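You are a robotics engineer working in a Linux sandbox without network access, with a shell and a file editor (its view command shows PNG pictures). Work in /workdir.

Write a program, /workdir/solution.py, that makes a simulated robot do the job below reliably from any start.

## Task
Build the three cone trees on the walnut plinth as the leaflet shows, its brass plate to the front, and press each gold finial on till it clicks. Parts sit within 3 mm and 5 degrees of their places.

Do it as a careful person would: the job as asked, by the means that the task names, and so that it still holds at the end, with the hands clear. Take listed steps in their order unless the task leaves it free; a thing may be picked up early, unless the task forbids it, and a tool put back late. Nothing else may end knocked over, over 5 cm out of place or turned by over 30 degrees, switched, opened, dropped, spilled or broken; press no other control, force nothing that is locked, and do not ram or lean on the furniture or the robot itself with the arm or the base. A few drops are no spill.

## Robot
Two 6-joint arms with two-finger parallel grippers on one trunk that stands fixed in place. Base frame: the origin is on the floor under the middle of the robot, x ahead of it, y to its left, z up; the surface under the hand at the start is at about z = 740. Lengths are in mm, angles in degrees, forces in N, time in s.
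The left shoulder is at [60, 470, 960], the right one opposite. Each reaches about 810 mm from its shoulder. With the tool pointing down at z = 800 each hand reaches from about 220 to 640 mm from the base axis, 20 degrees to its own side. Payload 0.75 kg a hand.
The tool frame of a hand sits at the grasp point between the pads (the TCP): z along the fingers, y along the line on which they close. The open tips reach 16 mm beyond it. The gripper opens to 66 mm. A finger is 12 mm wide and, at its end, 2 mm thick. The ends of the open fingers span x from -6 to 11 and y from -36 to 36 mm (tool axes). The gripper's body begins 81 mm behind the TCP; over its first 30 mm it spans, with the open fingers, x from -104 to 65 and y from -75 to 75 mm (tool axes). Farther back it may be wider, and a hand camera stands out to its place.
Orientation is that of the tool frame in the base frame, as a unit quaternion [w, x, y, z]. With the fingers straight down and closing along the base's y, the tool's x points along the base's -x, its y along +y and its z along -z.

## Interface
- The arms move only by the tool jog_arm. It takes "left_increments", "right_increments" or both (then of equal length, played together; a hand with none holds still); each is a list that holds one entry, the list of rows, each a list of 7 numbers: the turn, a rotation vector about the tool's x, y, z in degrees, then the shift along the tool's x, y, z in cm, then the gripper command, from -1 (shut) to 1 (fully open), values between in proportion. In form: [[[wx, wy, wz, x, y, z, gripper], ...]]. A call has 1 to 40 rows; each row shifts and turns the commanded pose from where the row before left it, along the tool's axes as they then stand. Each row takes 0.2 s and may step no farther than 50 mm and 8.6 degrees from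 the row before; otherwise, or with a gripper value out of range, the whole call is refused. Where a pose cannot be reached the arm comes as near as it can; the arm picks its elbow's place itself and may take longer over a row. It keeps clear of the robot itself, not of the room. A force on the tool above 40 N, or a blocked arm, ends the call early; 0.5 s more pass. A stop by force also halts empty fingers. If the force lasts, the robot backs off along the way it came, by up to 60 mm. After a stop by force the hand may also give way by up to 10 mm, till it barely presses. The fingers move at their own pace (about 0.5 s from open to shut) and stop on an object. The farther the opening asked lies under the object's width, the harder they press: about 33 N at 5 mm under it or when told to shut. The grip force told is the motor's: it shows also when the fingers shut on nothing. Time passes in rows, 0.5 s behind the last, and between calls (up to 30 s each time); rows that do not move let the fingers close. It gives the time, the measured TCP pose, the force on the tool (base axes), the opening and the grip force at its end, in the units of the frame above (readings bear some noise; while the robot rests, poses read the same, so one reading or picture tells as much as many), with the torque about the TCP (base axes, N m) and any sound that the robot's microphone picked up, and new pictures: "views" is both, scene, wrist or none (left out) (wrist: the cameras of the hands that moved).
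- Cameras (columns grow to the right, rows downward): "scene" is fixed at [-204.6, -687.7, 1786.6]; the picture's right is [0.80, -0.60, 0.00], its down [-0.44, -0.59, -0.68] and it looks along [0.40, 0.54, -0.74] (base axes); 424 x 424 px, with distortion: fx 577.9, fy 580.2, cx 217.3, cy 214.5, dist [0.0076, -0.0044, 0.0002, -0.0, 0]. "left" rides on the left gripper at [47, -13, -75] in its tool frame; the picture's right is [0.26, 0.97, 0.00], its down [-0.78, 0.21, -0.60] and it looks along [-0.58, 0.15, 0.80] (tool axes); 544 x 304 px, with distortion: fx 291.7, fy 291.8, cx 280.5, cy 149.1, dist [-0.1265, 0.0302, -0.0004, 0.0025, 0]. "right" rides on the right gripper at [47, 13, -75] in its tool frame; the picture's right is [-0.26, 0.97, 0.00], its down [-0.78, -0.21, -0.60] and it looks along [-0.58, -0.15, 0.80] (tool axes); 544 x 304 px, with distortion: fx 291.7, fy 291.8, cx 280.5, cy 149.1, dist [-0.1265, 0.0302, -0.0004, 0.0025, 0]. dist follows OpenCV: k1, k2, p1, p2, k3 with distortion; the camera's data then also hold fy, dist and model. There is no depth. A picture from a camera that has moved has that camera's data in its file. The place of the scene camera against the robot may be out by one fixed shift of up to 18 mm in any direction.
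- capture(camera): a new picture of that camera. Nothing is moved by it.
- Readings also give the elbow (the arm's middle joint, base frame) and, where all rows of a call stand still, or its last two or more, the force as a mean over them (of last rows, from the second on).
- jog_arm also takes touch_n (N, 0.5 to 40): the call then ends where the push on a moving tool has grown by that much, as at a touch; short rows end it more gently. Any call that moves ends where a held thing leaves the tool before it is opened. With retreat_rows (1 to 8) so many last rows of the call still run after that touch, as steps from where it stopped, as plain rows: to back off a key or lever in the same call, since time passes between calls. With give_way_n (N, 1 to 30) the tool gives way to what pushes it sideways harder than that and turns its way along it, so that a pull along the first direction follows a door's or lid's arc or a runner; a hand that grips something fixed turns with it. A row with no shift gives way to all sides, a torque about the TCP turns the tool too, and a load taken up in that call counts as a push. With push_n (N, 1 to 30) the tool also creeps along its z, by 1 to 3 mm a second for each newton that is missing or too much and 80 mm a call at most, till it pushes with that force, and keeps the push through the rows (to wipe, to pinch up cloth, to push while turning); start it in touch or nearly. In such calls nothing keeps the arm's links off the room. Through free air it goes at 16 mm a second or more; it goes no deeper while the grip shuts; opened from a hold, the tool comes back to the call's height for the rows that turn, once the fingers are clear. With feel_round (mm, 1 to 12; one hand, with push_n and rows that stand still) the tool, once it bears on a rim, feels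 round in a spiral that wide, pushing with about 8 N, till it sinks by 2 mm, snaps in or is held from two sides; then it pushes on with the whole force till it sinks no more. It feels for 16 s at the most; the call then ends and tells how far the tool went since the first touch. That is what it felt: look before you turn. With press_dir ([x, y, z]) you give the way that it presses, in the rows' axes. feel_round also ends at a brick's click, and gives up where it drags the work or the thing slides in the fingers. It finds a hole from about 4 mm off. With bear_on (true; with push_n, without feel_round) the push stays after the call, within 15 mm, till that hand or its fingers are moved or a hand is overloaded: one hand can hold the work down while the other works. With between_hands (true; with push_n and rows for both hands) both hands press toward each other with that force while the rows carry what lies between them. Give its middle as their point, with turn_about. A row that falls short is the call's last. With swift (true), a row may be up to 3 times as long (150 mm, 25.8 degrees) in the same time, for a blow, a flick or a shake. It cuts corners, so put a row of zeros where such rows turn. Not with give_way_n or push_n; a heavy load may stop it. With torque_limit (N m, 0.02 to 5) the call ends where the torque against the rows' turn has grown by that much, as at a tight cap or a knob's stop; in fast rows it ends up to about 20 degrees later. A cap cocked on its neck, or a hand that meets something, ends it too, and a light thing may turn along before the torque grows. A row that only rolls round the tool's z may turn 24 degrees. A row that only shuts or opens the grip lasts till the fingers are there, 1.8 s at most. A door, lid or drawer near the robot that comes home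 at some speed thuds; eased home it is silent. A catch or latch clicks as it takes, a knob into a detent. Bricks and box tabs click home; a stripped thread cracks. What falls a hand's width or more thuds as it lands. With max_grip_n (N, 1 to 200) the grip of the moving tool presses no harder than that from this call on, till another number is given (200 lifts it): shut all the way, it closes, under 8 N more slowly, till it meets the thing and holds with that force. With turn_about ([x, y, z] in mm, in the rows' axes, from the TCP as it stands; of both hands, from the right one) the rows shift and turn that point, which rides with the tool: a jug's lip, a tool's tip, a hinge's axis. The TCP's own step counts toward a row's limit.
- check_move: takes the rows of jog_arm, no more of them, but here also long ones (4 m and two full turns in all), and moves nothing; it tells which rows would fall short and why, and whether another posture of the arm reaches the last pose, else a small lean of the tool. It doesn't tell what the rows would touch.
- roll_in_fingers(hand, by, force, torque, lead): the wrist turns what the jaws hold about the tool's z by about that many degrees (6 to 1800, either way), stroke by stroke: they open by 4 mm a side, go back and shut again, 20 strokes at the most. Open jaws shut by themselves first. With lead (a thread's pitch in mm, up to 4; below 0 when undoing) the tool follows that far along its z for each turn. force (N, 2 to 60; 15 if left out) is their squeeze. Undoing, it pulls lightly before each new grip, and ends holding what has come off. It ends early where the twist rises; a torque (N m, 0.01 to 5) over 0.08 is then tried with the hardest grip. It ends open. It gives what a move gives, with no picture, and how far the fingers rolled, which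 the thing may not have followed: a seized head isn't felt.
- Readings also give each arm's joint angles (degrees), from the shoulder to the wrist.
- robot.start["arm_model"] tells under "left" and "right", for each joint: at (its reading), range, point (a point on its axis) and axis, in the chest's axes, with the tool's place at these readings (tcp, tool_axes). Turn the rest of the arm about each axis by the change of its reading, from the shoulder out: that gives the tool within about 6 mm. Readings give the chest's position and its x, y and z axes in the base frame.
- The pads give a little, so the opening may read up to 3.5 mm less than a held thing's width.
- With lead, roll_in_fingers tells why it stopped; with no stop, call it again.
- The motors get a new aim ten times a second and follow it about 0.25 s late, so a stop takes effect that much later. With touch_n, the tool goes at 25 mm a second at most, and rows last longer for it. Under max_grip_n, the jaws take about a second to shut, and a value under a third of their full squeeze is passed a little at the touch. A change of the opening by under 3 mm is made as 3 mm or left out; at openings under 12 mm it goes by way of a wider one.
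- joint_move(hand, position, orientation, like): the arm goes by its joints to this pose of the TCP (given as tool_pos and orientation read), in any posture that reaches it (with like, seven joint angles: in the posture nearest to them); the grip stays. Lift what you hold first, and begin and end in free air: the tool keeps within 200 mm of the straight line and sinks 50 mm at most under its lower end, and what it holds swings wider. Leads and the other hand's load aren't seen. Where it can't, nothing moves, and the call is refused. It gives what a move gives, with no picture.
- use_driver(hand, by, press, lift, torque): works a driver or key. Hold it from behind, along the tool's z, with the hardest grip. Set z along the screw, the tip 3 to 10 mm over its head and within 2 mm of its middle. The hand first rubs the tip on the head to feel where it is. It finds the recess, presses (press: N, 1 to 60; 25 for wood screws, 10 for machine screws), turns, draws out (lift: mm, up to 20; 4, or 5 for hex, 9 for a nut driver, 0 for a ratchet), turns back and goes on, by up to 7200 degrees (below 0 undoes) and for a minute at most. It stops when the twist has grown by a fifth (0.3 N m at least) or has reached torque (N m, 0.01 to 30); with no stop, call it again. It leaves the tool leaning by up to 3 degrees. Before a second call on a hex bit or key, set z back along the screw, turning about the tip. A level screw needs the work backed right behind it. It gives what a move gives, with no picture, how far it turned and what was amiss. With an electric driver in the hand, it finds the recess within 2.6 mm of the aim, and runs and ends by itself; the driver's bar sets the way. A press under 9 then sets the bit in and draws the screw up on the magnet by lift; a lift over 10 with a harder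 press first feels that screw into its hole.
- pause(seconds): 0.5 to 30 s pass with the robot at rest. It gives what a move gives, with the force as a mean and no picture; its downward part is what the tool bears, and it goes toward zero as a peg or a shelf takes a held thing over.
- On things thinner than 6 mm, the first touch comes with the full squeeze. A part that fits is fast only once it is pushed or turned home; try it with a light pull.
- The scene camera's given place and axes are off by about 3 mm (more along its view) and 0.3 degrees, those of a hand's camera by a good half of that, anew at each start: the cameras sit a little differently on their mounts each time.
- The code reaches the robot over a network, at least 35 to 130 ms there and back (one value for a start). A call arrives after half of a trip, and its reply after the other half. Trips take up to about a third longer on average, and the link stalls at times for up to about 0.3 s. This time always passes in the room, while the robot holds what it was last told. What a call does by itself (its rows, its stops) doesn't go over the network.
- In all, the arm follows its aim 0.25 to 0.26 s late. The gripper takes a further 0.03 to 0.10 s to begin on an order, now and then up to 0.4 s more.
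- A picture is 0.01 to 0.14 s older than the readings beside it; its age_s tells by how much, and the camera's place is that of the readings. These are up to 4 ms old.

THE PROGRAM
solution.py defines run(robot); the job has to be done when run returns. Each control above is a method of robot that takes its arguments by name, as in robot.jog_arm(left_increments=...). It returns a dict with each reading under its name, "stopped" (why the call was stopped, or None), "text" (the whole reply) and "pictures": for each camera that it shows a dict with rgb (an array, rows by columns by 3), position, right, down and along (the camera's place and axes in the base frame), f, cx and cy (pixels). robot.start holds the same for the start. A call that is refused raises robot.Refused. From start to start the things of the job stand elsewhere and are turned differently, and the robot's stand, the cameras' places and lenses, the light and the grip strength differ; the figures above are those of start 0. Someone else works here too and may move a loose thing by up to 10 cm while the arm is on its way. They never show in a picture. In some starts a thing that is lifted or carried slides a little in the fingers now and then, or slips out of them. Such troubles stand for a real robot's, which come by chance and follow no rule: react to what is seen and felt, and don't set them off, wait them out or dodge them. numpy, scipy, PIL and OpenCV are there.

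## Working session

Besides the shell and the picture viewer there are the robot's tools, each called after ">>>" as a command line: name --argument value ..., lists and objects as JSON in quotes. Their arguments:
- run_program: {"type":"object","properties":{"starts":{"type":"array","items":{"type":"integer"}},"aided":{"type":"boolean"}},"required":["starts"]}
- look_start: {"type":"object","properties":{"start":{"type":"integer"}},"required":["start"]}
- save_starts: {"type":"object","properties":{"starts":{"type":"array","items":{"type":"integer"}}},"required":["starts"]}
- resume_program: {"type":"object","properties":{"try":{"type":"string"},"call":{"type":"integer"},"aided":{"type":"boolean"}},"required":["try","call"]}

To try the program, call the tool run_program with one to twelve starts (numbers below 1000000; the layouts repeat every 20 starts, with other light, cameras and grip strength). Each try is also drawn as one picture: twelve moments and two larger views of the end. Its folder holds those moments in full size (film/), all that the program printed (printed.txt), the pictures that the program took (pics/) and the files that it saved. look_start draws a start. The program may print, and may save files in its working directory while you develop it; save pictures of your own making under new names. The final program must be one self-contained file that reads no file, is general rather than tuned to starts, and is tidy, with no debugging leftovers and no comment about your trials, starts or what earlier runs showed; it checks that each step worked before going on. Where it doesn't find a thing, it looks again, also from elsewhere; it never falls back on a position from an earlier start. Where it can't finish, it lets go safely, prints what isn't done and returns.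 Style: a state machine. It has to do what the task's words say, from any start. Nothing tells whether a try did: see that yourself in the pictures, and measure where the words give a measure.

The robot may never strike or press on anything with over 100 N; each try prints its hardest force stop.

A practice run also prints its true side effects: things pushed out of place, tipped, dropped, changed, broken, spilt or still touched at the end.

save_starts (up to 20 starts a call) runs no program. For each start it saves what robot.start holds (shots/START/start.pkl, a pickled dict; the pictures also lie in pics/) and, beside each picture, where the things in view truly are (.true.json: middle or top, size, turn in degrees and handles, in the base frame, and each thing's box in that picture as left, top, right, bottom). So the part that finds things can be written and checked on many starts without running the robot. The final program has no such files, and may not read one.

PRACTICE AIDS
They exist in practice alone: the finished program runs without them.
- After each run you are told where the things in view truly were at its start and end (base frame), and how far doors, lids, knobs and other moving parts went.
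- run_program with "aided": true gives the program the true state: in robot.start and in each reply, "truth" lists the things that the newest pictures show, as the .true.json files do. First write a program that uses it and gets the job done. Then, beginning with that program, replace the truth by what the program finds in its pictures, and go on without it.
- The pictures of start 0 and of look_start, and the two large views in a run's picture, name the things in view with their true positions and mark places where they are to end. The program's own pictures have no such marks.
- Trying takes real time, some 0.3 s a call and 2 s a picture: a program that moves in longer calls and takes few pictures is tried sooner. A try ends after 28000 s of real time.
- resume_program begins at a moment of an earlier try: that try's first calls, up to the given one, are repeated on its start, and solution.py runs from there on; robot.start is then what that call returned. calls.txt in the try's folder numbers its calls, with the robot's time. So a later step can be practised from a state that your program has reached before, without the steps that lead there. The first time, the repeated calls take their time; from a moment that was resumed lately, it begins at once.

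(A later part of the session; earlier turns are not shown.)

```bash
cd /workdir && cat src/70_job.py
```

```text
# ----------------------------------------------------------------------------- the job

# Poses of the right hand (azimuth, lean, x, y, z); the left hand's are their mirror images.
PARK = (0, 0, 280, -480, 1070)
SURVEY = [(10, -10, 240, -470, 1040), (0, -20, 330, -310, 1070), (-70, -10, 480, -160, 1020),
          (20, -10, 220, -130, 1040), (60, 0, 280, -140, 1070), (60, -10, 310, -210, 1070),
          (90, -10, 300, -160, 1040), (120, -40, 350, -140, 1040), (120, 0, 460, -160, 1040),
          (90, 0, 470, -500, 1070), (110, -20, 300, -500, 1020)]
SURVEY_PLAY = np.array([25, 8, 45, 45, 20])
# Parts with much play are centred while they still hang free, and slide the last bit by themselves.
LET_GO_OVER_SEAT = {"cone": 1.5, "collar": 5.0}
RELAY_COST = 7.0
MOST_TROUBLES = 16
MOST_PRESSES = 3
MOST_TOURS = 3
MOST_NUDGES = 14
NUDGE_FROM = 2.0
TOLERANCE = 3.0
SIDES = ("right", "middle", "left")


def posture(kin, azimuth, lean, x, y, z):
    return kin.joints(attitude(kin.side * azimuth, lean), np.array([x, kin.side * y, z], float))


@dataclasses.dataclass
class Move:
    """A part's way: which hand takes it and how, and to which tree or resting pose it goes."""

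    hand: Hand
    part: Part
    rot: np.ndarray
    opening: float
    tree: int = None
    rest: Pose = None
    near: np.ndarray = None
    views: list = None
    failures: int = 0
    at_tree: bool = False


class Job:
    """The state machine: each state is a method that returns the next."""

    def __init__(self, robot):
        self.hands = [Hand(robot, "left"), Hand(robot, "right")]
        self.scene = self.move = self.hold = None
        self.troubles = self.nudges = 0
        self.relays = self.tours = 0  # Both count from the last change to a tree.
        self.askew = []
        self.presses = [0, 0, 0]
        self.rng = np.random.default_rng(0)

    def run(self):
        state = self.calibrate
        while state is not None:
            try:
                state = state()
            except Trouble as trouble:
                print("trouble:", trouble)
                self.troubles += 1
                state = self.recover if self.troubles <= MOST_TROUBLES + 4 else None
        self.report()

    def report(self):
        """Prints what is not done."""
        trees = self.scene.trees if self.scene else [[], [], []]
        for tree, (side, parts) in enumerate(zip(SIDES, trees)):
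            if len(parts) < len(LEAFLET):
                print(f"not done: the {side} tree lacks", ", ".join(step[tree].name for step in LEAFLET[len(parts):]))
            elif tree not in self.scene.clicked:
                print(f"not done: the {side} tree's finial has not clicked")
        for tree, part in self.scene.askew(TOLERANCE) if self.scene else []:
            print(f"not done: the {SIDES[tree]} tree's {part.kind.name} stands off its place")

    # ------------------------------------------------------------------------- getting about

    def other(self, hand):
        return self.hands[hand is self.hands[0]]

    def obstacles(self, hand, parked=True):
        other = self.other(hand)
        q = posture(other.kin, *PARK) if parked else other.q
        return (self.scene.things() if self.scene else []) + ROBOT_BODY + arm_blocks(other.kin, q)

    def load_of(self, hand):
        return self.hold.load if self.hold and self.hold.hand is hand else None

    def space(self, hand):
        return Space(hand.kin, self.obstacles(hand, parked=False), hand.opening, self.load_of(hand))

    def look(self, hand):
        return self.hold.look() if self.load_of(hand) else hand.look()

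    def go(self, hand, q):
        if np.abs(q - hand.q).max() < 2:
            return
        for margin in (20, 10, 4):
            corners = self.space(hand).route(hand.q, q, margin)
            if corners is not None:
                return hand.travel(corners)
        raise Trouble(f"no free way for the {hand.name} hand")

    def park(self, hand):
        self.go(hand, posture(hand.kin, *PARK))

    def tour(self, look):
        """What look gives at each hand's survey poses, which shift after a tour in vain."""
        sights = []
        for hand in self.hands:
            self.park(hand)
        for hand in self.hands:
            for pose in SURVEY:
                shifts = self.rng.uniform(-1, 1, (8, 5)) * SURVEY_PLAY * min(self.tours, 1)
                options = [q for q in (posture(hand.kin, *(pose + shift)) for shift in shifts) if not np.isnan(q).any()]
                options = [q for q in options if self.space(hand).room(q[None])[0] > 24]
                if options:
                    self.go(hand, options[0])
                    sights.append((hand, look(hand)))
            self.park(hand)
        self.tours += 1
        return sights

    def look_round(self, hand, marks, near, ignoring):
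        """Views of some marks from two sides, taken close to a posture."""
        views = []
        self.park(self.other(hand))
        for q in vantages(self.space(hand), hand.view.from_tool(), marks, near, ignoring + [self.scene.plinth], self.rng):
            self.go(hand, q)
            views.append(self.look(hand))
        return views

    def come_before(self, move):
        self.park(self.other(move.hand))
        place = grip_pose(self.scene, move.part, move.rot)[0]
        self.go(move.hand, move.hand.joints(move.rot, place - STAND_OFF * move.rot[:, 2]))
        move.hand.set_opening(move.opening)

    def close_on(self, move):
        """Comes down on a part and closes the fingers."""
        hand, part, rot = move.hand, move.part, move.rot
        place = grip_pose(self.scene, part, rot)[0]
        for up, back in ((0.7, 18), (1, 0), (0.4, 0), (0, 0)):
            hand.slide(rot, place + up * DESCENT * UP - back * rot[:, 2])
        hand.settle(rot, place, 2.0, 2)
        hand.set_opening(0, rest=5, max_grip_n=part.kind.force)
        hold = Hold(hand, part)
        if not hold.firm():
            raise Trouble(f"the fingers missed the {part.kind.name}")
        return hold

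    def let_go(self, move):
        """Opens the fingers and draws back."""
        move.hand.relax()
        move.hand.set_opening(move.part.kind.opening, rest=3)
        self.hold = None
        rot, pos = move.hand.pose()
        move.hand.slide(rot, pos - STAND_OFF * rot[:, 2], rest=1)

    # ------------------------------------------------------------------------- planning

    def hover(self, hand, load, seat, entry):
        """The tool's rotation for bringing a load into a pose, and the posture in which it hangs over the entry."""
        cost, rot = best_seating(hand.kin, self.obstacles(hand), load, seat, entry, least=0.5)
        if cost == np.inf:
            raise Trouble(f"no room to put the {load.kind.name} in its place")
        return rot, hand.joints(rot, entry + HOVER * UP - rot @ load.pose.foot)

    def resting_place(self, hand, load, lying, onward=lambda part: 0.0):
        """The best free pose on the board to leave a load in; onward gives the cost of going on from there."""
        board, kind, things = self.scene.board, load.kind, self.obstacles(hand)
        least, best = np.inf, None
        for x, y, azimuth, drop in self.rng.uniform((-150, -330, 0, -20), (150, 330, 360, 9), (400 if lying else 150, 4)):
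            drop = max(drop, 0)
            spot = board.middle + board.rot @ [x, y, 4 + drop]
            left = Part(kind, kind.lying(spot, azimuth) if lying else Pose(spot))
            if gaps(left.surface(), things).min() > 22:
                cost = best_seating(hand.kin, things, load, left.pose, left.pose.foot)[0] + 3 * drop
                cost += onward(left) if cost < least else 0
                if cost < least:
                    least, best = cost, left.pose
        if best is None:
            raise Trouble(f"no spot to put the {kind.name} down")
        return best

    def plan_move(self, parts, kinds):
        """The easiest of the moves that take loose parts to the trees, directly or by way of the board."""
        scene, ways = self.scene, list(itertools.product(self.hands, LEANS))

        def picks_of(part, numbers):
            return [best_pick(hand.kin, self.obstacles(hand), scene, part, lean) for hand, lean in (ways[i] for i in numbers)]

        def seat_cost(tree, hand, lean):
            things = [thing for thing in self.obstacles(hand) if thing not in parts]
            cost = best_seating(hand.kin, things, planned_load(kinds[tree], lean), *scene.way_onto(tree))[0]
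            return cost + abs(lean - LEANS[0]) / 12

        picks = {part: picks_of(part, range(len(ways))) for part in parts}
        pick_costs = {part: np.array([pick[0] for pick in picks[part]]) for part in parts}
        seat_costs = {tree: np.array([seat_cost(tree, *way) for way in ways]) for tree in kinds}
        pairs = [(part, tree) for part in parts for tree, kind in kinds.items()
                 if part.kind.name == kind.name and scene.threaded_on(part) in (None, tree)]
        direct = {(part, tree): (pick_costs[part] + seat_costs[tree]).min() for part, tree in pairs}
        relayed = {(part, tree): pick_costs[part].min() + seat_costs[tree].min() + RELAY_COST * 3 ** self.relays
                   + 50 * (part.kind.role == "rod" and part.stands()) for part, tree in pairs}
        costs = {pair: min(direct[pair], relayed[pair], 200) for pair in pairs}
        orders = itertools.permutations(parts + [None] * (len(kinds) - len(parts)))
        order = min(orders, key=lambda order: sum(costs.get(pair, 1000) for pair in zip(order, kinds)))
        part, tree = min(zip(order, kinds), key=lambda pair: costs.get(pair, 1000) - 100 * (
            pair in costs and scene.threaded_on(pair[0]) is not None))
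        if costs.get((part, tree), 200) == 200:
            raise Trouble(f"no {kinds[tree].role} can be reached")
        part.kind = kinds[tree]
        if direct[part, tree] <= relayed[part, tree]:
            way = (pick_costs[part] + seat_costs[tree]).argmin()
            return Move(ways[way][0], part, *picks[part][way][1:], tree=tree)
        lying = not part.stands() or part.kind.role == "rod"
        way, takers = pick_costs[part].argmin(), np.argsort(seat_costs[tree])[:8 if lying else 2]
        move = Move(ways[way][0], part, *picks[part][way][1:])
        move.rest = self.resting_place(move.hand, self.coming_load(move), lying, lambda left: min(
            pick[0] + seat_costs[tree][i] for i, pick in zip(takers, picks_of(left, takers))))
        self.relays += 1
        return move

    def coming_load(self, move):
        return Part(move.part.kind, move.part.pose.within(move.rot, grip_pose(self.scene, move.part, move.rot)[0]))

    def plan_press(self, tree):
        finial = self.scene.trees[tree][-1]
        ways = [best_press(hand.kin, self.obstacles(hand), finial) for hand in self.hands]
        way = np.argmin([cost for cost, _ in ways])
        if ways[way][0] == np.inf:
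            raise Trouble("a finial cannot be reached")
        return Move(self.hands[way], finial, ways[way][1], FULL_OPENING, tree=tree)

    def plan_nudge(self, tree, part):
        ways = list(itertools.product(self.hands, LEANS))
        picks = [best_pick(hand.kin, self.obstacles(hand), self.scene, part, lean) for hand, lean in ways]
        way = np.argmin([pick[0] + lean / 30 for pick, (_, lean) in zip(picks, ways)])
        if picks[way][0] == np.inf:
            raise Trouble(f"a {part.kind.name} cannot be reached")
        return Move(ways[way][0], part, *picks[way][1:], tree=tree)

    # ------------------------------------------------------------------------- states

    def calibrate(self):
        """Looks the table over, finds the arms' errors from those pictures, and then the parts."""
        pictures = self.tour(Hand.picture)
        for hand in self.hands:
            hand.fix_mount()
        for hand in self.hands:
            hand.kin.cal = CAL_START.copy()
        views = [HandView(picture, hand.kin, hand.opening) for hand, picture in pictures]
        holes = Calibration(views).solve()
        for (hand, _), view in zip(pictures, views):
            hand.view = view
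        self.scene = Scene(holes, Plan(views, *TABLE_AREA))
        return self.choose

    def survey(self):
        """Looks the table over again."""
        scene, move, held = self.scene, self.move, self.hold and self.hold.load
        plan = Plan([view for _, view in self.tour(self.look)], *TABLE_AREA)
        scene.see_trees(plan)
        scene.take_stock(plan, held)
        if held:
            return self.carry
        lost = move and move.at_tree and scene.missing(move.part.kind.role)
        return self.inspect if lost and self.tours < MOST_TOURS else self.choose

    def choose(self):
        """Picks the next move of the leaflet's present step."""
        scene, kinds = self.scene, self.scene.wanted()
        self.move = None
        for tree, parts in enumerate(scene.trees):
            if len(parts) == len(LEAFLET) and tree not in scene.clicked and self.presses[tree] < MOST_PRESSES:
                self.presses[tree] += 1
                self.move = self.plan_press(tree)
                return self.press
        if not kinds:
            return self.review
        role = next(iter(kinds.values())).role
        if role == "cone" and len(kinds) == 3 and not self.tours:
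            return self.survey  # The close fits may have shifted the plinth.
        parts = [part for part in scene.loose if part.kind.role == role]
        if len(parts) < len(kinds) and self.tours < (2 if parts else MOST_TOURS):
            raise Trouble(f"a {role} was not found")
        if not parts:
            return self.finish
        self.move = self.plan_move(parts, kinds)
        in_the_way = scene.threaded_on(self.move.part) is not None
        return self.approach if self.move.tree is None or in_the_way else self.sight

    def sight(self):
        """Measures the top of the tree from two sides, with the hand that is going to work there."""
        scene, move, hand, tree = self.scene, self.move, self.move.hand, self.move.tree
        seat, top = scene.way_onto(tree)
        move.near = self.hover(hand, self.load_of(hand) or self.coming_load(move), seat, top)[1]
        marks = top + np.vstack([[0, 0, 0], 11 * RING[::8]] + [[0, 0, 7], [0, 0, -12], [0, 0, -22]] * bool(scene.trees[tree]))
        move.views = self.look_round(hand, marks, move.near, scene.trees[tree])
        scene.see_top(tree, move.views)
        return self.mate if self.hold else self.approach

    def approach(self):
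        """Brings the hand before the part and measures it from there."""
        hand, part = self.move.hand, self.move.part
        self.come_before(self.move)
        spread = (2, 2, 0.5, 0.5, 0.5, 0) if part.stands() else (2, 2, 0.5, 1, 1, 4)
        pose, support = fit_pose(part.kind.shape, part.pose, [hand.look()], spread, part.kind.grip)
        if support < LEAST_SUPPORT[part.kind.role]:
            raise Trouble(f"the {part.kind.name} is no longer where it was")
        part.pose = pose
        return self.grasp

    def grasp(self):
        """Takes the part and lifts it."""
        scene, part, hold = self.scene, self.move.part, self.close_on(self.move)
        scene.loose.remove(part)
        self.hold, foot, tree = hold, hold.pose().foot, scene.threaded_on(part)
        if tree is not None:
            hold.rise(max(scene.way_onto(tree)[1][2] + HOVER, foot[2] + 10))
        elif part.kind.role == "rod" and part.stands():
            hold.rise(foot[2] + LIFT)
        else:
            hold.move(foot + LIFT * UP, step=8.0)
        return self.carry

    def carry(self):
        """Sees how the part sits in the fingers."""
        self.hold.look()
        if not self.hold.firm():
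            raise Trouble(f"the {self.hold.kind.name} has slipped")
        return self.leave if self.move.tree is None else self.mate if self.move.views else self.sight

    def mate(self):
        """Threads the part onto its tree and lowers it."""
        scene, hold, hand, tree = self.scene, self.hold, self.hold.hand, self.move.tree
        role = hold.kind.role
        hold.rot, q = self.hover(hand, hold.load, *scene.way_onto(tree))
        self.go(hand, q)
        self.move.at_tree, hand.clicked = True, False
        view = hold.check()
        if role == "finial":
            scene.see_top(tree, self.move.views + [view])
        seat, entry = scene.way_onto(tree)
        end = seat.foot + LET_GO_OVER_SEAT.get(role, 0) * UP
        if role in LET_GO_OVER_SEAT:
            start = entry + 5 * UP
            hold.move(start)
        else:
            start = hold.enter(entry)
        if role in ("spool", "disc"):
            start = hold.enter(entry - TENON_LENGTH * UP)
        if role == "finial":
            hold.sink(start, start - 3 * UP, 2.5, 2)
        elif hold.set_down(start, end) > (12 if role == "rod" else 5):
            raise Trouble(f"the {hold.kind.name} did not go all the way down")
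        if role in LET_GO_OVER_SEAT:
            hold.centre(end)
        return self.release

    def leave(self):
        """Puts the part down on the board, or a rod back into the rack."""
        hold, rest = self.hold, self.move.rest
        slot = hold.kind.role == "rod" and rest.axis[2] > 0.7
        entry = rest.foot + 25 * slot * UP
        hold.rot, q = self.hover(hold.hand, hold.load, rest, entry)
        self.go(hold.hand, q)
        hold.check(rest.axis)
        hold.set_down(hold.enter(entry) if slot else entry + HOVER * UP, rest.foot)
        return self.release

    def release(self):
        """Lets the part go."""
        move = self.move
        self.let_go(move)
        if move.tree is not None:
            return self.inspect
        self.scene.loose.append(Part(move.part.kind, move.rest))
        return self.choose

    def inspect(self):
        """Looks whether the part sits on its tree as it should; in doubt also from other sides."""
        scene, move, hand, tree, kind = self.scene, self.move, self.move.hand, self.move.tree, self.move.part.kind
        loose = [part for part in scene.loose if part is not move.part]
        supposed = [Part(kind, pose) for pose in scene.places_on(tree, kind)]
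        scene.loose, views = loose + supposed, [hand.look()]
        part = scene.see_placed(tree, kind, views)
        if not (part and scene.sits(tree, part, views)):
            middle = (part or supposed[0]).pose.at(kind.grip)
            marks = middle + np.vstack([[0, 0, 0], kind.width / 2 * RING[::8], 35 * UP * (kind.role == "cone")])
            views += self.look_round(hand, marks, move.near, scene.trees[tree] + supposed)
            part = scene.see_placed(tree, kind, views)
        scene.loose = loose
        if part is None:
            raise Trouble(f"the {kind.name} is not on its tree")
        if not scene.sits(tree, part, views):
            scene.loose.append(part)
            self.troubles += 1
            return self.choose if self.troubles <= MOST_TROUBLES else self.finish
        scene.trees[tree].append(part)
        if kind.role == "finial" and hand.clicked:
            scene.clicked.add(tree)
        self.relays = self.tours = 0
        return self.choose

    def press(self):
        """Presses a finial home with the palm."""
        scene, move, hand, finial, rot = self.scene, self.move, self.move.hand, self.move.part, self.move.rot
        self.park(self.other(hand))
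        move.near = hand.joints(rot, press_pose(finial, rot) - PRESS_STAND_OFF * rot[:, 2])
        self.go(hand, move.near)
        hand.set_opening(move.opening)
        scene.loose.append(scene.trees[move.tree].pop())
        move.at_tree, hand.clicked = True, False
        finial.pose, support = fit_pose(FINIAL, finial.pose, [hand.look()], (2.5, 2.5, 1, 1, 1, 0), BALL)
        if support > LEAST_SUPPORT["finial"]:
            place = press_pose(finial, rot)
            upright = place + (scene.holes[move.tree] - finial.middle()) * [1, 1, 0]
            for above in (18, 13, 8):
                hand.slide(rot, place + above * UP)
            hand.slide(rot, (place + upright) / 2 + 3 * UP)
            hand.bear_down(rot, upright, PALM)
            hand.slide(rot, upright + 14 * UP, step=4.0)
            hand.slide(rot, place - PRESS_STAND_OFF * rot[:, 2], rest=1)
        return self.inspect

    def review(self):
        """Has the finished trees surveyed, and what stands off its hole straightened, till nothing does."""
        if not self.tours:
            return self.survey
        self.askew = self.scene.askew(NUDGE_FROM)
        return self.straighten if self.askew and self.nudges < MOST_NUDGES else self.finish

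    def straighten(self):
        """Takes hold of a cone or finial on its tree and brings it right over the hole."""
        tree, part = self.askew.pop(0)
        self.nudges, self.tours = self.nudges + 1, 0
        self.move = self.plan_nudge(tree, part)
        self.come_before(self.move)
        hold = self.close_on(self.move)
        hold.centre(self.scene.holes[tree] * [1, 1, 0] + (hold.pose().foot[2] + 1) * UP)
        self.let_go(self.move)
        return self.straighten if self.askew else self.review

    def back_off(self, hand):
        """Takes a hand straight out of where it works: up if it holds a part, else open and backward."""
        hand.send([], rest=3)
        if self.hold and not self.hold.firm():
            self.hold = None
        if self.hold is None:
            hand.set_opening(self.move.opening, rest=3)
        rot, pos = hand.pose()
        close = self.space(hand).room(hand.q[None])[0] < 12
        if close and self.hold:
            self.hold.rot, foot = rot, self.hold.pose().foot
            tree = self.scene.threaded_on(Part(self.hold.kind, self.hold.pose()))
            clear = BOARD_TOP + LIFT if tree is None else self.scene.way_onto(tree)[1][2] + HOVER
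            self.hold.rise(max(clear, foot[2] + 5))
        elif close:
            hand.slide(rot, pos - STAND_OFF * rot[:, 2])
        rot, pos = hand.pose()
        shifts = np.array([up * UP - back * rot[:, 2] for up in (110, 70) for back in (0, 40, 80)])
        _, gap = self.space(hand).along(rot, pos + np.linspace(0.25, 1, 4)[:, None] * shifts[:, None])
        if pos[2] < 900 and gap.max() > 8 and self.hold is None:
            hand.slide(rot, pos + shifts[np.argmax(gap > 8)], step=20.0)

    def recover(self):
        """Gets clear after a trouble, and then tries again, puts the part down or looks about."""
        move, last = self.move, self.troubles > MOST_TROUBLES
        if self.hold and move.at_tree and move.hand.clicked:
            return self.release
        if move:
            self.back_off(move.hand)
            move.failures, move.views = move.failures + 1, None
        if self.hold and (last or move.failures > 2):
            part, rod = move.part, self.hold.kind.role == "rod"
            if rod and part.stands() and self.scene.threaded_on(part) is None:
                move.rest = part.pose
            else:
                move.rest = self.resting_place(move.hand, self.hold.load, rod or not part.stands())
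            move.tree, move.at_tree = None, False
            return self.carry
        if last:
            return self.finish
        if self.hold and move.failures == 1:
            return self.carry
        return self.survey if self.scene else self.calibrate

    def finish(self):
        for hand in self.hands:
            self.park(hand)


def run(robot):
    Job(robot).run()
```

```bash
cd /workdir && cat src/50_hand.py src/65_hold.py
```

```text
# ----------------------------------------------------------------------------- moving a hand

FRICTION = np.array([0.17, 0.37, 0.42, 0.16, 0.25, 0.18])
STIFFNESS = np.radians([43.0, 265.0, 227.0, 10.0, 37.0, 10.4])
FULL_OPENING = 66.0
SLIDE = 3.0
PUSHES = (11, 17, 22, 26, 29)


class Hand:
    """Moves one arm. Each command leads the joints by the angle that their friction takes up."""

    def __init__(self, robot, name):
        self.robot, self.name = robot, name
        self.kin = Kinematics(1 if name == "right" else -1)
        self.grip = 1.0
        self.lead = self.sense = self.sliding = np.zeros(6)
        self.clicked = False
        self.mounts = []
        self.view = None
        self.read(robot.start)

    def read(self, reply):
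        self.reply = reply
        w, x, y, z = reply[self.name + "_orientation"]
        self.told = Rotation.from_quat([x, y, z, w]).as_matrix(), np.array(reply[self.name + "_tool_pos"], float)
        self.q = self.kin.read_joints(*self.told)
        if np.isnan(self.q).any():
            self.q = np.delete(np.array(reply[self.name + "_joint angles"], float), 2)
        self.opening = float(reply[self.name + "_opening"])
        self.heard = "".join(line for line in reply["text"].splitlines() if line.startswith("heard"))
        self.clicked |= "snap" in self.heard or "click" in self.heard

    def pose(self):
        return self.kin.pose(self.q)

    def picture(self):
        """A new picture; each also tells once more how the camera is given to sit on the tool."""
        picture = self.robot.capture(camera=self.name)["pictures"][self.name]
        view, (rot, pos) = View(picture), self.told
        self.mounts.append((rot.T @ view.rot, (view.eye - pos) @ rot))
        return picture

    def fix_mount(self):
        rots, places = zip(*self.mounts)
        self.kin.mount = Rotation.from_matrix(rots).mean().as_matrix(), np.mean(places, 0)

    def look(self):
        self.view = HandView(self.picture(), self.kin, self.opening)
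        self.q = self.view.q
        return self.view

    def friction(self, q):
        """The shoulder's friction grows with the arm's reach."""
        reach = np.linalg.norm((self.kin.chain(q)[1] - self.kin.shoulder)[:2])
        return FRICTION + np.array([0, 0.00163 * reach, 0, 0, 0, 0])

    def rows_to(self, aims):
        """The rows that lead from the last command through some sets of joint angles."""
        track = [self.q + self.lead]
        for aim in aims:
            rot, pos = self.kin.read_pose(np.array([track[-1], aim]))
            size = max(np.linalg.norm(pos[1] - pos[0]) / 42, np.linalg.norm(turn_of(rot[0].T @ rot[1])) / 7.5)
            track += list(np.linspace(track[-1], aim, int(size) + 2)[1:])
        rot, pos = self.kin.read_pose(np.array(track))
        return [[*turn_of(rot[i].T @ rot[i + 1]), *((pos[i + 1] - pos[i]) @ rot[i] / 10), self.grip]
                for i in range(len(track) - 1)]

    def send(self, aims, rest=0, **options):
        """Commands the joint angles in turn, and then so many rows of rest."""
        rows = np.array(self.rows_to(aims) + [[0, 0, 0, 0, 0, 0, self.grip]] * rest, float).tolist()
        before, command = self.q, aims[-1] if len(aims) else self.q + self.lead
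        for i in range(0, len(rows), 40):
            try:
                self.read(self.robot.jog_arm(**{self.name + "_increments": [rows[i:i + 40]]}, views="none", **options))
            except self.robot.Refused as refusal:
                raise Trouble(f"a move was refused: {refusal}") from refusal
            stop = self.reply["stopped"] or "out of reach" * ("out of reach" in self.reply["text"])
            if stop:
                self.lead = self.sliding = np.zeros(6)
                raise Trouble(f"the {self.name} arm stopped early: {stop}")
        self.lead = command - self.q
        self.sliding = self.sense * (self.sense * (self.q - before) * JOINT_LEVERS > SLIDE)

    def make_up(self, share, expected=0.0):
        """Has the next commands make up for a share of the joints' lag that friction doesn't explain."""
        lag, friction = self.lead - expected, self.friction(self.q)
        explained = np.where(self.sliding != 0, self.sliding * friction, np.clip(lag, -friction, friction))
        self.lead = self.lead - share * (lag - explained)
        return share * (lag - explained)

    def aims_for(self, track):
        """The commands under which the joints follow a track of joint angles."""
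        ways = np.diff(np.vstack([self.q, track]), axis=0) * JOINT_LEVERS
        senses = np.clip(ways * len(track) / 0.3, -1, 1)
        self.sense = np.trunc(senses[-1])
        return [q + sense * self.friction(q) for q, sense in zip(track, senses)]

    def joints(self, rot, pos):
        q = self.kin.joints(rot, pos)
        if np.isnan(q).any():
            raise Trouble(f"a place is out of the {self.name} arm's reach")
        return q

    def slide(self, rot, pos, step=12.0, free=True, **options):
        """Moves the tool along the straight way to a true pose; free tells that it meets nothing."""
        rot0, pos0 = self.pose()
        swing, length = turn_of(rot @ rot0.T), np.linalg.norm(pos - pos0)
        count = int(max(length / step, np.linalg.norm(swing) / 4)) + 1
        t = np.arange(1, count + 1)[:, None] / count
        self.send(self.aims_for(self.joints(turn(t * swing) @ rot0, pos0 + t * (pos - pos0))), **options)
        if free:
            self.make_up(0.45 if length < 30 else 0.8)

    def settle(self, rot, pos, within, tries):
        """Corrects till the tool is at the pose."""
        for _ in range(tries):
            if np.linalg.norm(self.pose()[1] - pos) < within:
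                break
            self.slide(rot, pos)

    def pushing(self, rot, pos, contact, force):
        """The command under which a point of the tool pushes down with that force, in that pose."""
        q = self.joints(rot, pos)
        rots, places = self.kin.pose(q + 0.01 * np.vstack([np.zeros(6), np.eye(6)]))
        heights = (places + rots @ contact)[:, 2] / 1000
        torques = force * (heights[0] - heights[1:]) / np.radians(0.01)
        return q + np.sign(self.joints(rot, pos - UP) - q) * self.friction(q) + torques / STIFFNESS

    def push(self, rot, pos, contact, forces):
        """Goes through some forces, a row for each, at the height at which the tool is."""
        self.send([self.pushing(rot, pos * [1, 1, 0] + self.pose()[1] * UP, contact, force) for force in forces])

    def bear_down(self, rot, pos, contact):
        """Gives short pushes at a place, each harder than the last, till something is heard or the tool slides off."""
        self.push(rot, pos, contact, [1, 2])
        for force in PUSHES:
            now, place = self.pose()
            stray = place + now @ contact - pos - rot @ contact
            if self.clicked or self.heard or stray[2] < -10 or np.linalg.norm(stray[:2]) > 8:
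                break
            self.push(rot, pos, contact, force * np.array([0.35, 0.7, 1, 1, 0.4, 0]))
        self.relax()

    def relax(self):
        """Stops pushing on whatever the tool touches."""
        count = int(np.linalg.norm(self.lead * JOINT_LEVERS) / 8) + 1
        self.send(np.linspace(self.q + self.lead, self.q, count + 1)[1:])

    def travel(self, corners, pace=1.0):
        """Runs along straight lines in joint space, slowly at both ends."""
        corners = np.vstack([self.q, corners])
        fine = np.vstack([np.linspace(a, b, 60, endpoint=False) for a, b in zip(corners, corners[1:])] + [corners[-1]])
        rot, pos = self.kin.read_pose(fine)
        swing = np.linalg.norm(turn_of(np.swapaxes(rot[:-1], 1, 2) @ rot[1:]), axis=1)
        steps = np.maximum(np.linalg.norm(np.diff(pos, axis=0), axis=1), 5 * swing) + 1e-6
        done = np.cumsum(steps) - steps / 2
        speed = pace * np.minimum(32, 10 + 0.4 * np.minimum(done, steps.sum() - done))
        clock = np.concatenate([[0], np.cumsum(steps / speed)])
        ticks = np.linspace(0, clock[-1], int(clock[-1]) + 2)[1:]
        self.send(self.aims_for(np.column_stack([np.interp(ticks, clock, angles) for angles in fine.T])), rest=1)
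        self.make_up(1.0)

    def set_opening(self, width, rest=2, **options):
        self.grip = float(np.clip(2 * width / FULL_OPENING - 1, -1, 1))
        self.send([], rest, **options)


# ----------------------------------------------------------------------------- a part in the hand

IN_HAND = (0.8, 0.7, 0.8, 0.4, 0.8, 0.4)
SLID = (4.0, 0.7, 4.0, 1.0, 6.0, 1.0)
# Offsets to try at a mouth: along the camera's line of sight, which it judges worst, and across it.
PECKS = [(0, 0), (1.4, 0), (-1.4, 0), (0, 1.3), (0, -1.3), (2.9, 0), (-2.9, 0)]


class Hold:
    """A part in a hand's fingers; its moves are those of the part's foot."""

    def __init__(self, hand, part):
        self.hand, self.kind = hand, part.kind
        self.rot, pos = hand.pose()
        pose = part.pose.within(self.rot, pos)
        axis = unit(pose.axis * [1, 0, 1])
        self.gripped = Pose(pose.at(self.kind.grip) * [1, 0, 1] - self.kind.grip * axis, axis)
        self.load = Part(self.kind, self.gripped)

    def look(self):
        """A picture, in which the part's place in the fingers is measured anew."""
        view = self.hand.look()
        shape, views, pivot = self.kind.shape, [view.from_tool()], self.kind.grip
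        pose, support = fit_pose(shape, self.gripped, views, IN_HAND, pivot)
        swings = (0,) if support > 0.38 else (0, -15, 15, -30, 30, -45, 45)
        guesses = [self.gripped.stepped(np.array([0, 0, 0, 0, swing, 0.0]), pivot) for swing in swings]
        slid, better = max((fit_pose(shape, guess, views, SLID, pivot) for guess in guesses), key=lambda fit: fit[1])
        if better > max(support + 0.12, 0.35):
            pose = self.gripped = slid
        self.load.pose, self.support = pose, max(support, better)
        self.hand.view = view.past(Solid(self.load.surface()), *view.tool)
        return self.hand.view

    def firm(self):
        """Whether the fingers' opening tells that the part is between them."""
        return abs(self.hand.opening - self.kind.width) < 4.8

    def pose(self):
        return self.load.pose.moved(*self.hand.pose())

    def check(self, axis=UP):
        """Looks at the part, and aims the tool so that the part's axis is the given one."""
        view = self.look()
        now = self.rot @ self.load.pose.axis
        tilt = angle_between(now, axis)
        if not self.firm() or tilt > 12:
            raise Trouble(f"the {self.kind.name} has slid in the fingers")
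        if tilt > 0.7:
            self.rot = turn(tilt * unit(np.cross(now, axis))) @ self.rot
        return view

    def tool_place(self, foot):
        return foot - self.rot @ self.load.pose.foot

    def move(self, foot, **options):
        self.hand.slide(self.rot, self.tool_place(foot), **options)

    def rise(self, height):
        """Draws the part straight up till its foot is at that height."""
        foot = self.pose().foot
        for z in np.linspace(foot[2], height, max(int((height - foot[2]) / 10), 0) + 2)[1:]:
            self.move(foot * [1, 1, 0] + z * UP, step=5.0)

    def sink(self, start, end, step, patience):
        """Works the foot down a line to its end; False once it makes no headway so many times."""
        aim = lowest = self.pose().foot[2]
        stalls, strain = 0, np.zeros(6)
        while lowest > end[2] and stalls < patience:
            urge = 2.0 * max(stalls - 1, 0)
            aim = max(aim - step, lowest - max(step, 6) - urge, end[2] - 3.5 - urge)
            foot = end + (start - end) * np.clip((aim - end[2]) / (start[2] - end[2]), 0, 1)
            self.move(foot * [1, 1, 0] + aim * UP, step=5.0, free=False)
            height = self.pose().foot[2]
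            reached, wanted = (self.hand.joints(self.rot, self.tool_place(foot * [1, 1, 0] + z * UP)) for z in (height, aim))
            made_up = self.hand.make_up(0.45, (wanted - reached) * np.clip(1 - (lowest - height) / step, 0, 1))
            stalls = stalls + (height > aim + 3) if height > lowest - 0.8 else 0
            strain = strain + made_up if stalls else np.zeros(6)
            lowest = min(lowest, height)
        self.hand.lead = self.hand.lead + strain
        return lowest <= end[2]

    def enter(self, mouth):
        """Pecks about a mouth till the foot passes it; gives the place at which it did."""
        for along, across in PECKS:
            spot = mouth + along * np.cross(self.rot[:, 1], UP) + across * self.rot[:, 1] * [1, 1, 0]
            for above in (8, 5, 2.5):
                self.move(spot + above * UP)
            if self.sink(spot, spot - 4 * UP, 2.5, 3):
                return spot - 4 * UP
            self.move(spot + 5 * UP, free=False)
            self.check()
        raise Trouble(f"the {self.kind.name} did not go on")

    def set_down(self, start, seat):
        """Lowers the part till it is on its seat or bears on something; gives its height over the seat."""
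        near = seat + (start - seat) * min(0.9, 8 / (start[2] - seat[2]))
        if self.sink(start, near, 8, 5):
            self.sink(near, seat + UP, 2.5, 2)
        return self.pose().foot[2] - seat[2]

    def centre(self, foot):
        """Corrects till the foot hangs just at a place."""
        for _ in range(12):
            if np.linalg.norm((self.pose().foot - foot) * [1, 1, 0.3]) < 0.7:
                break
            self.move(foot)
```

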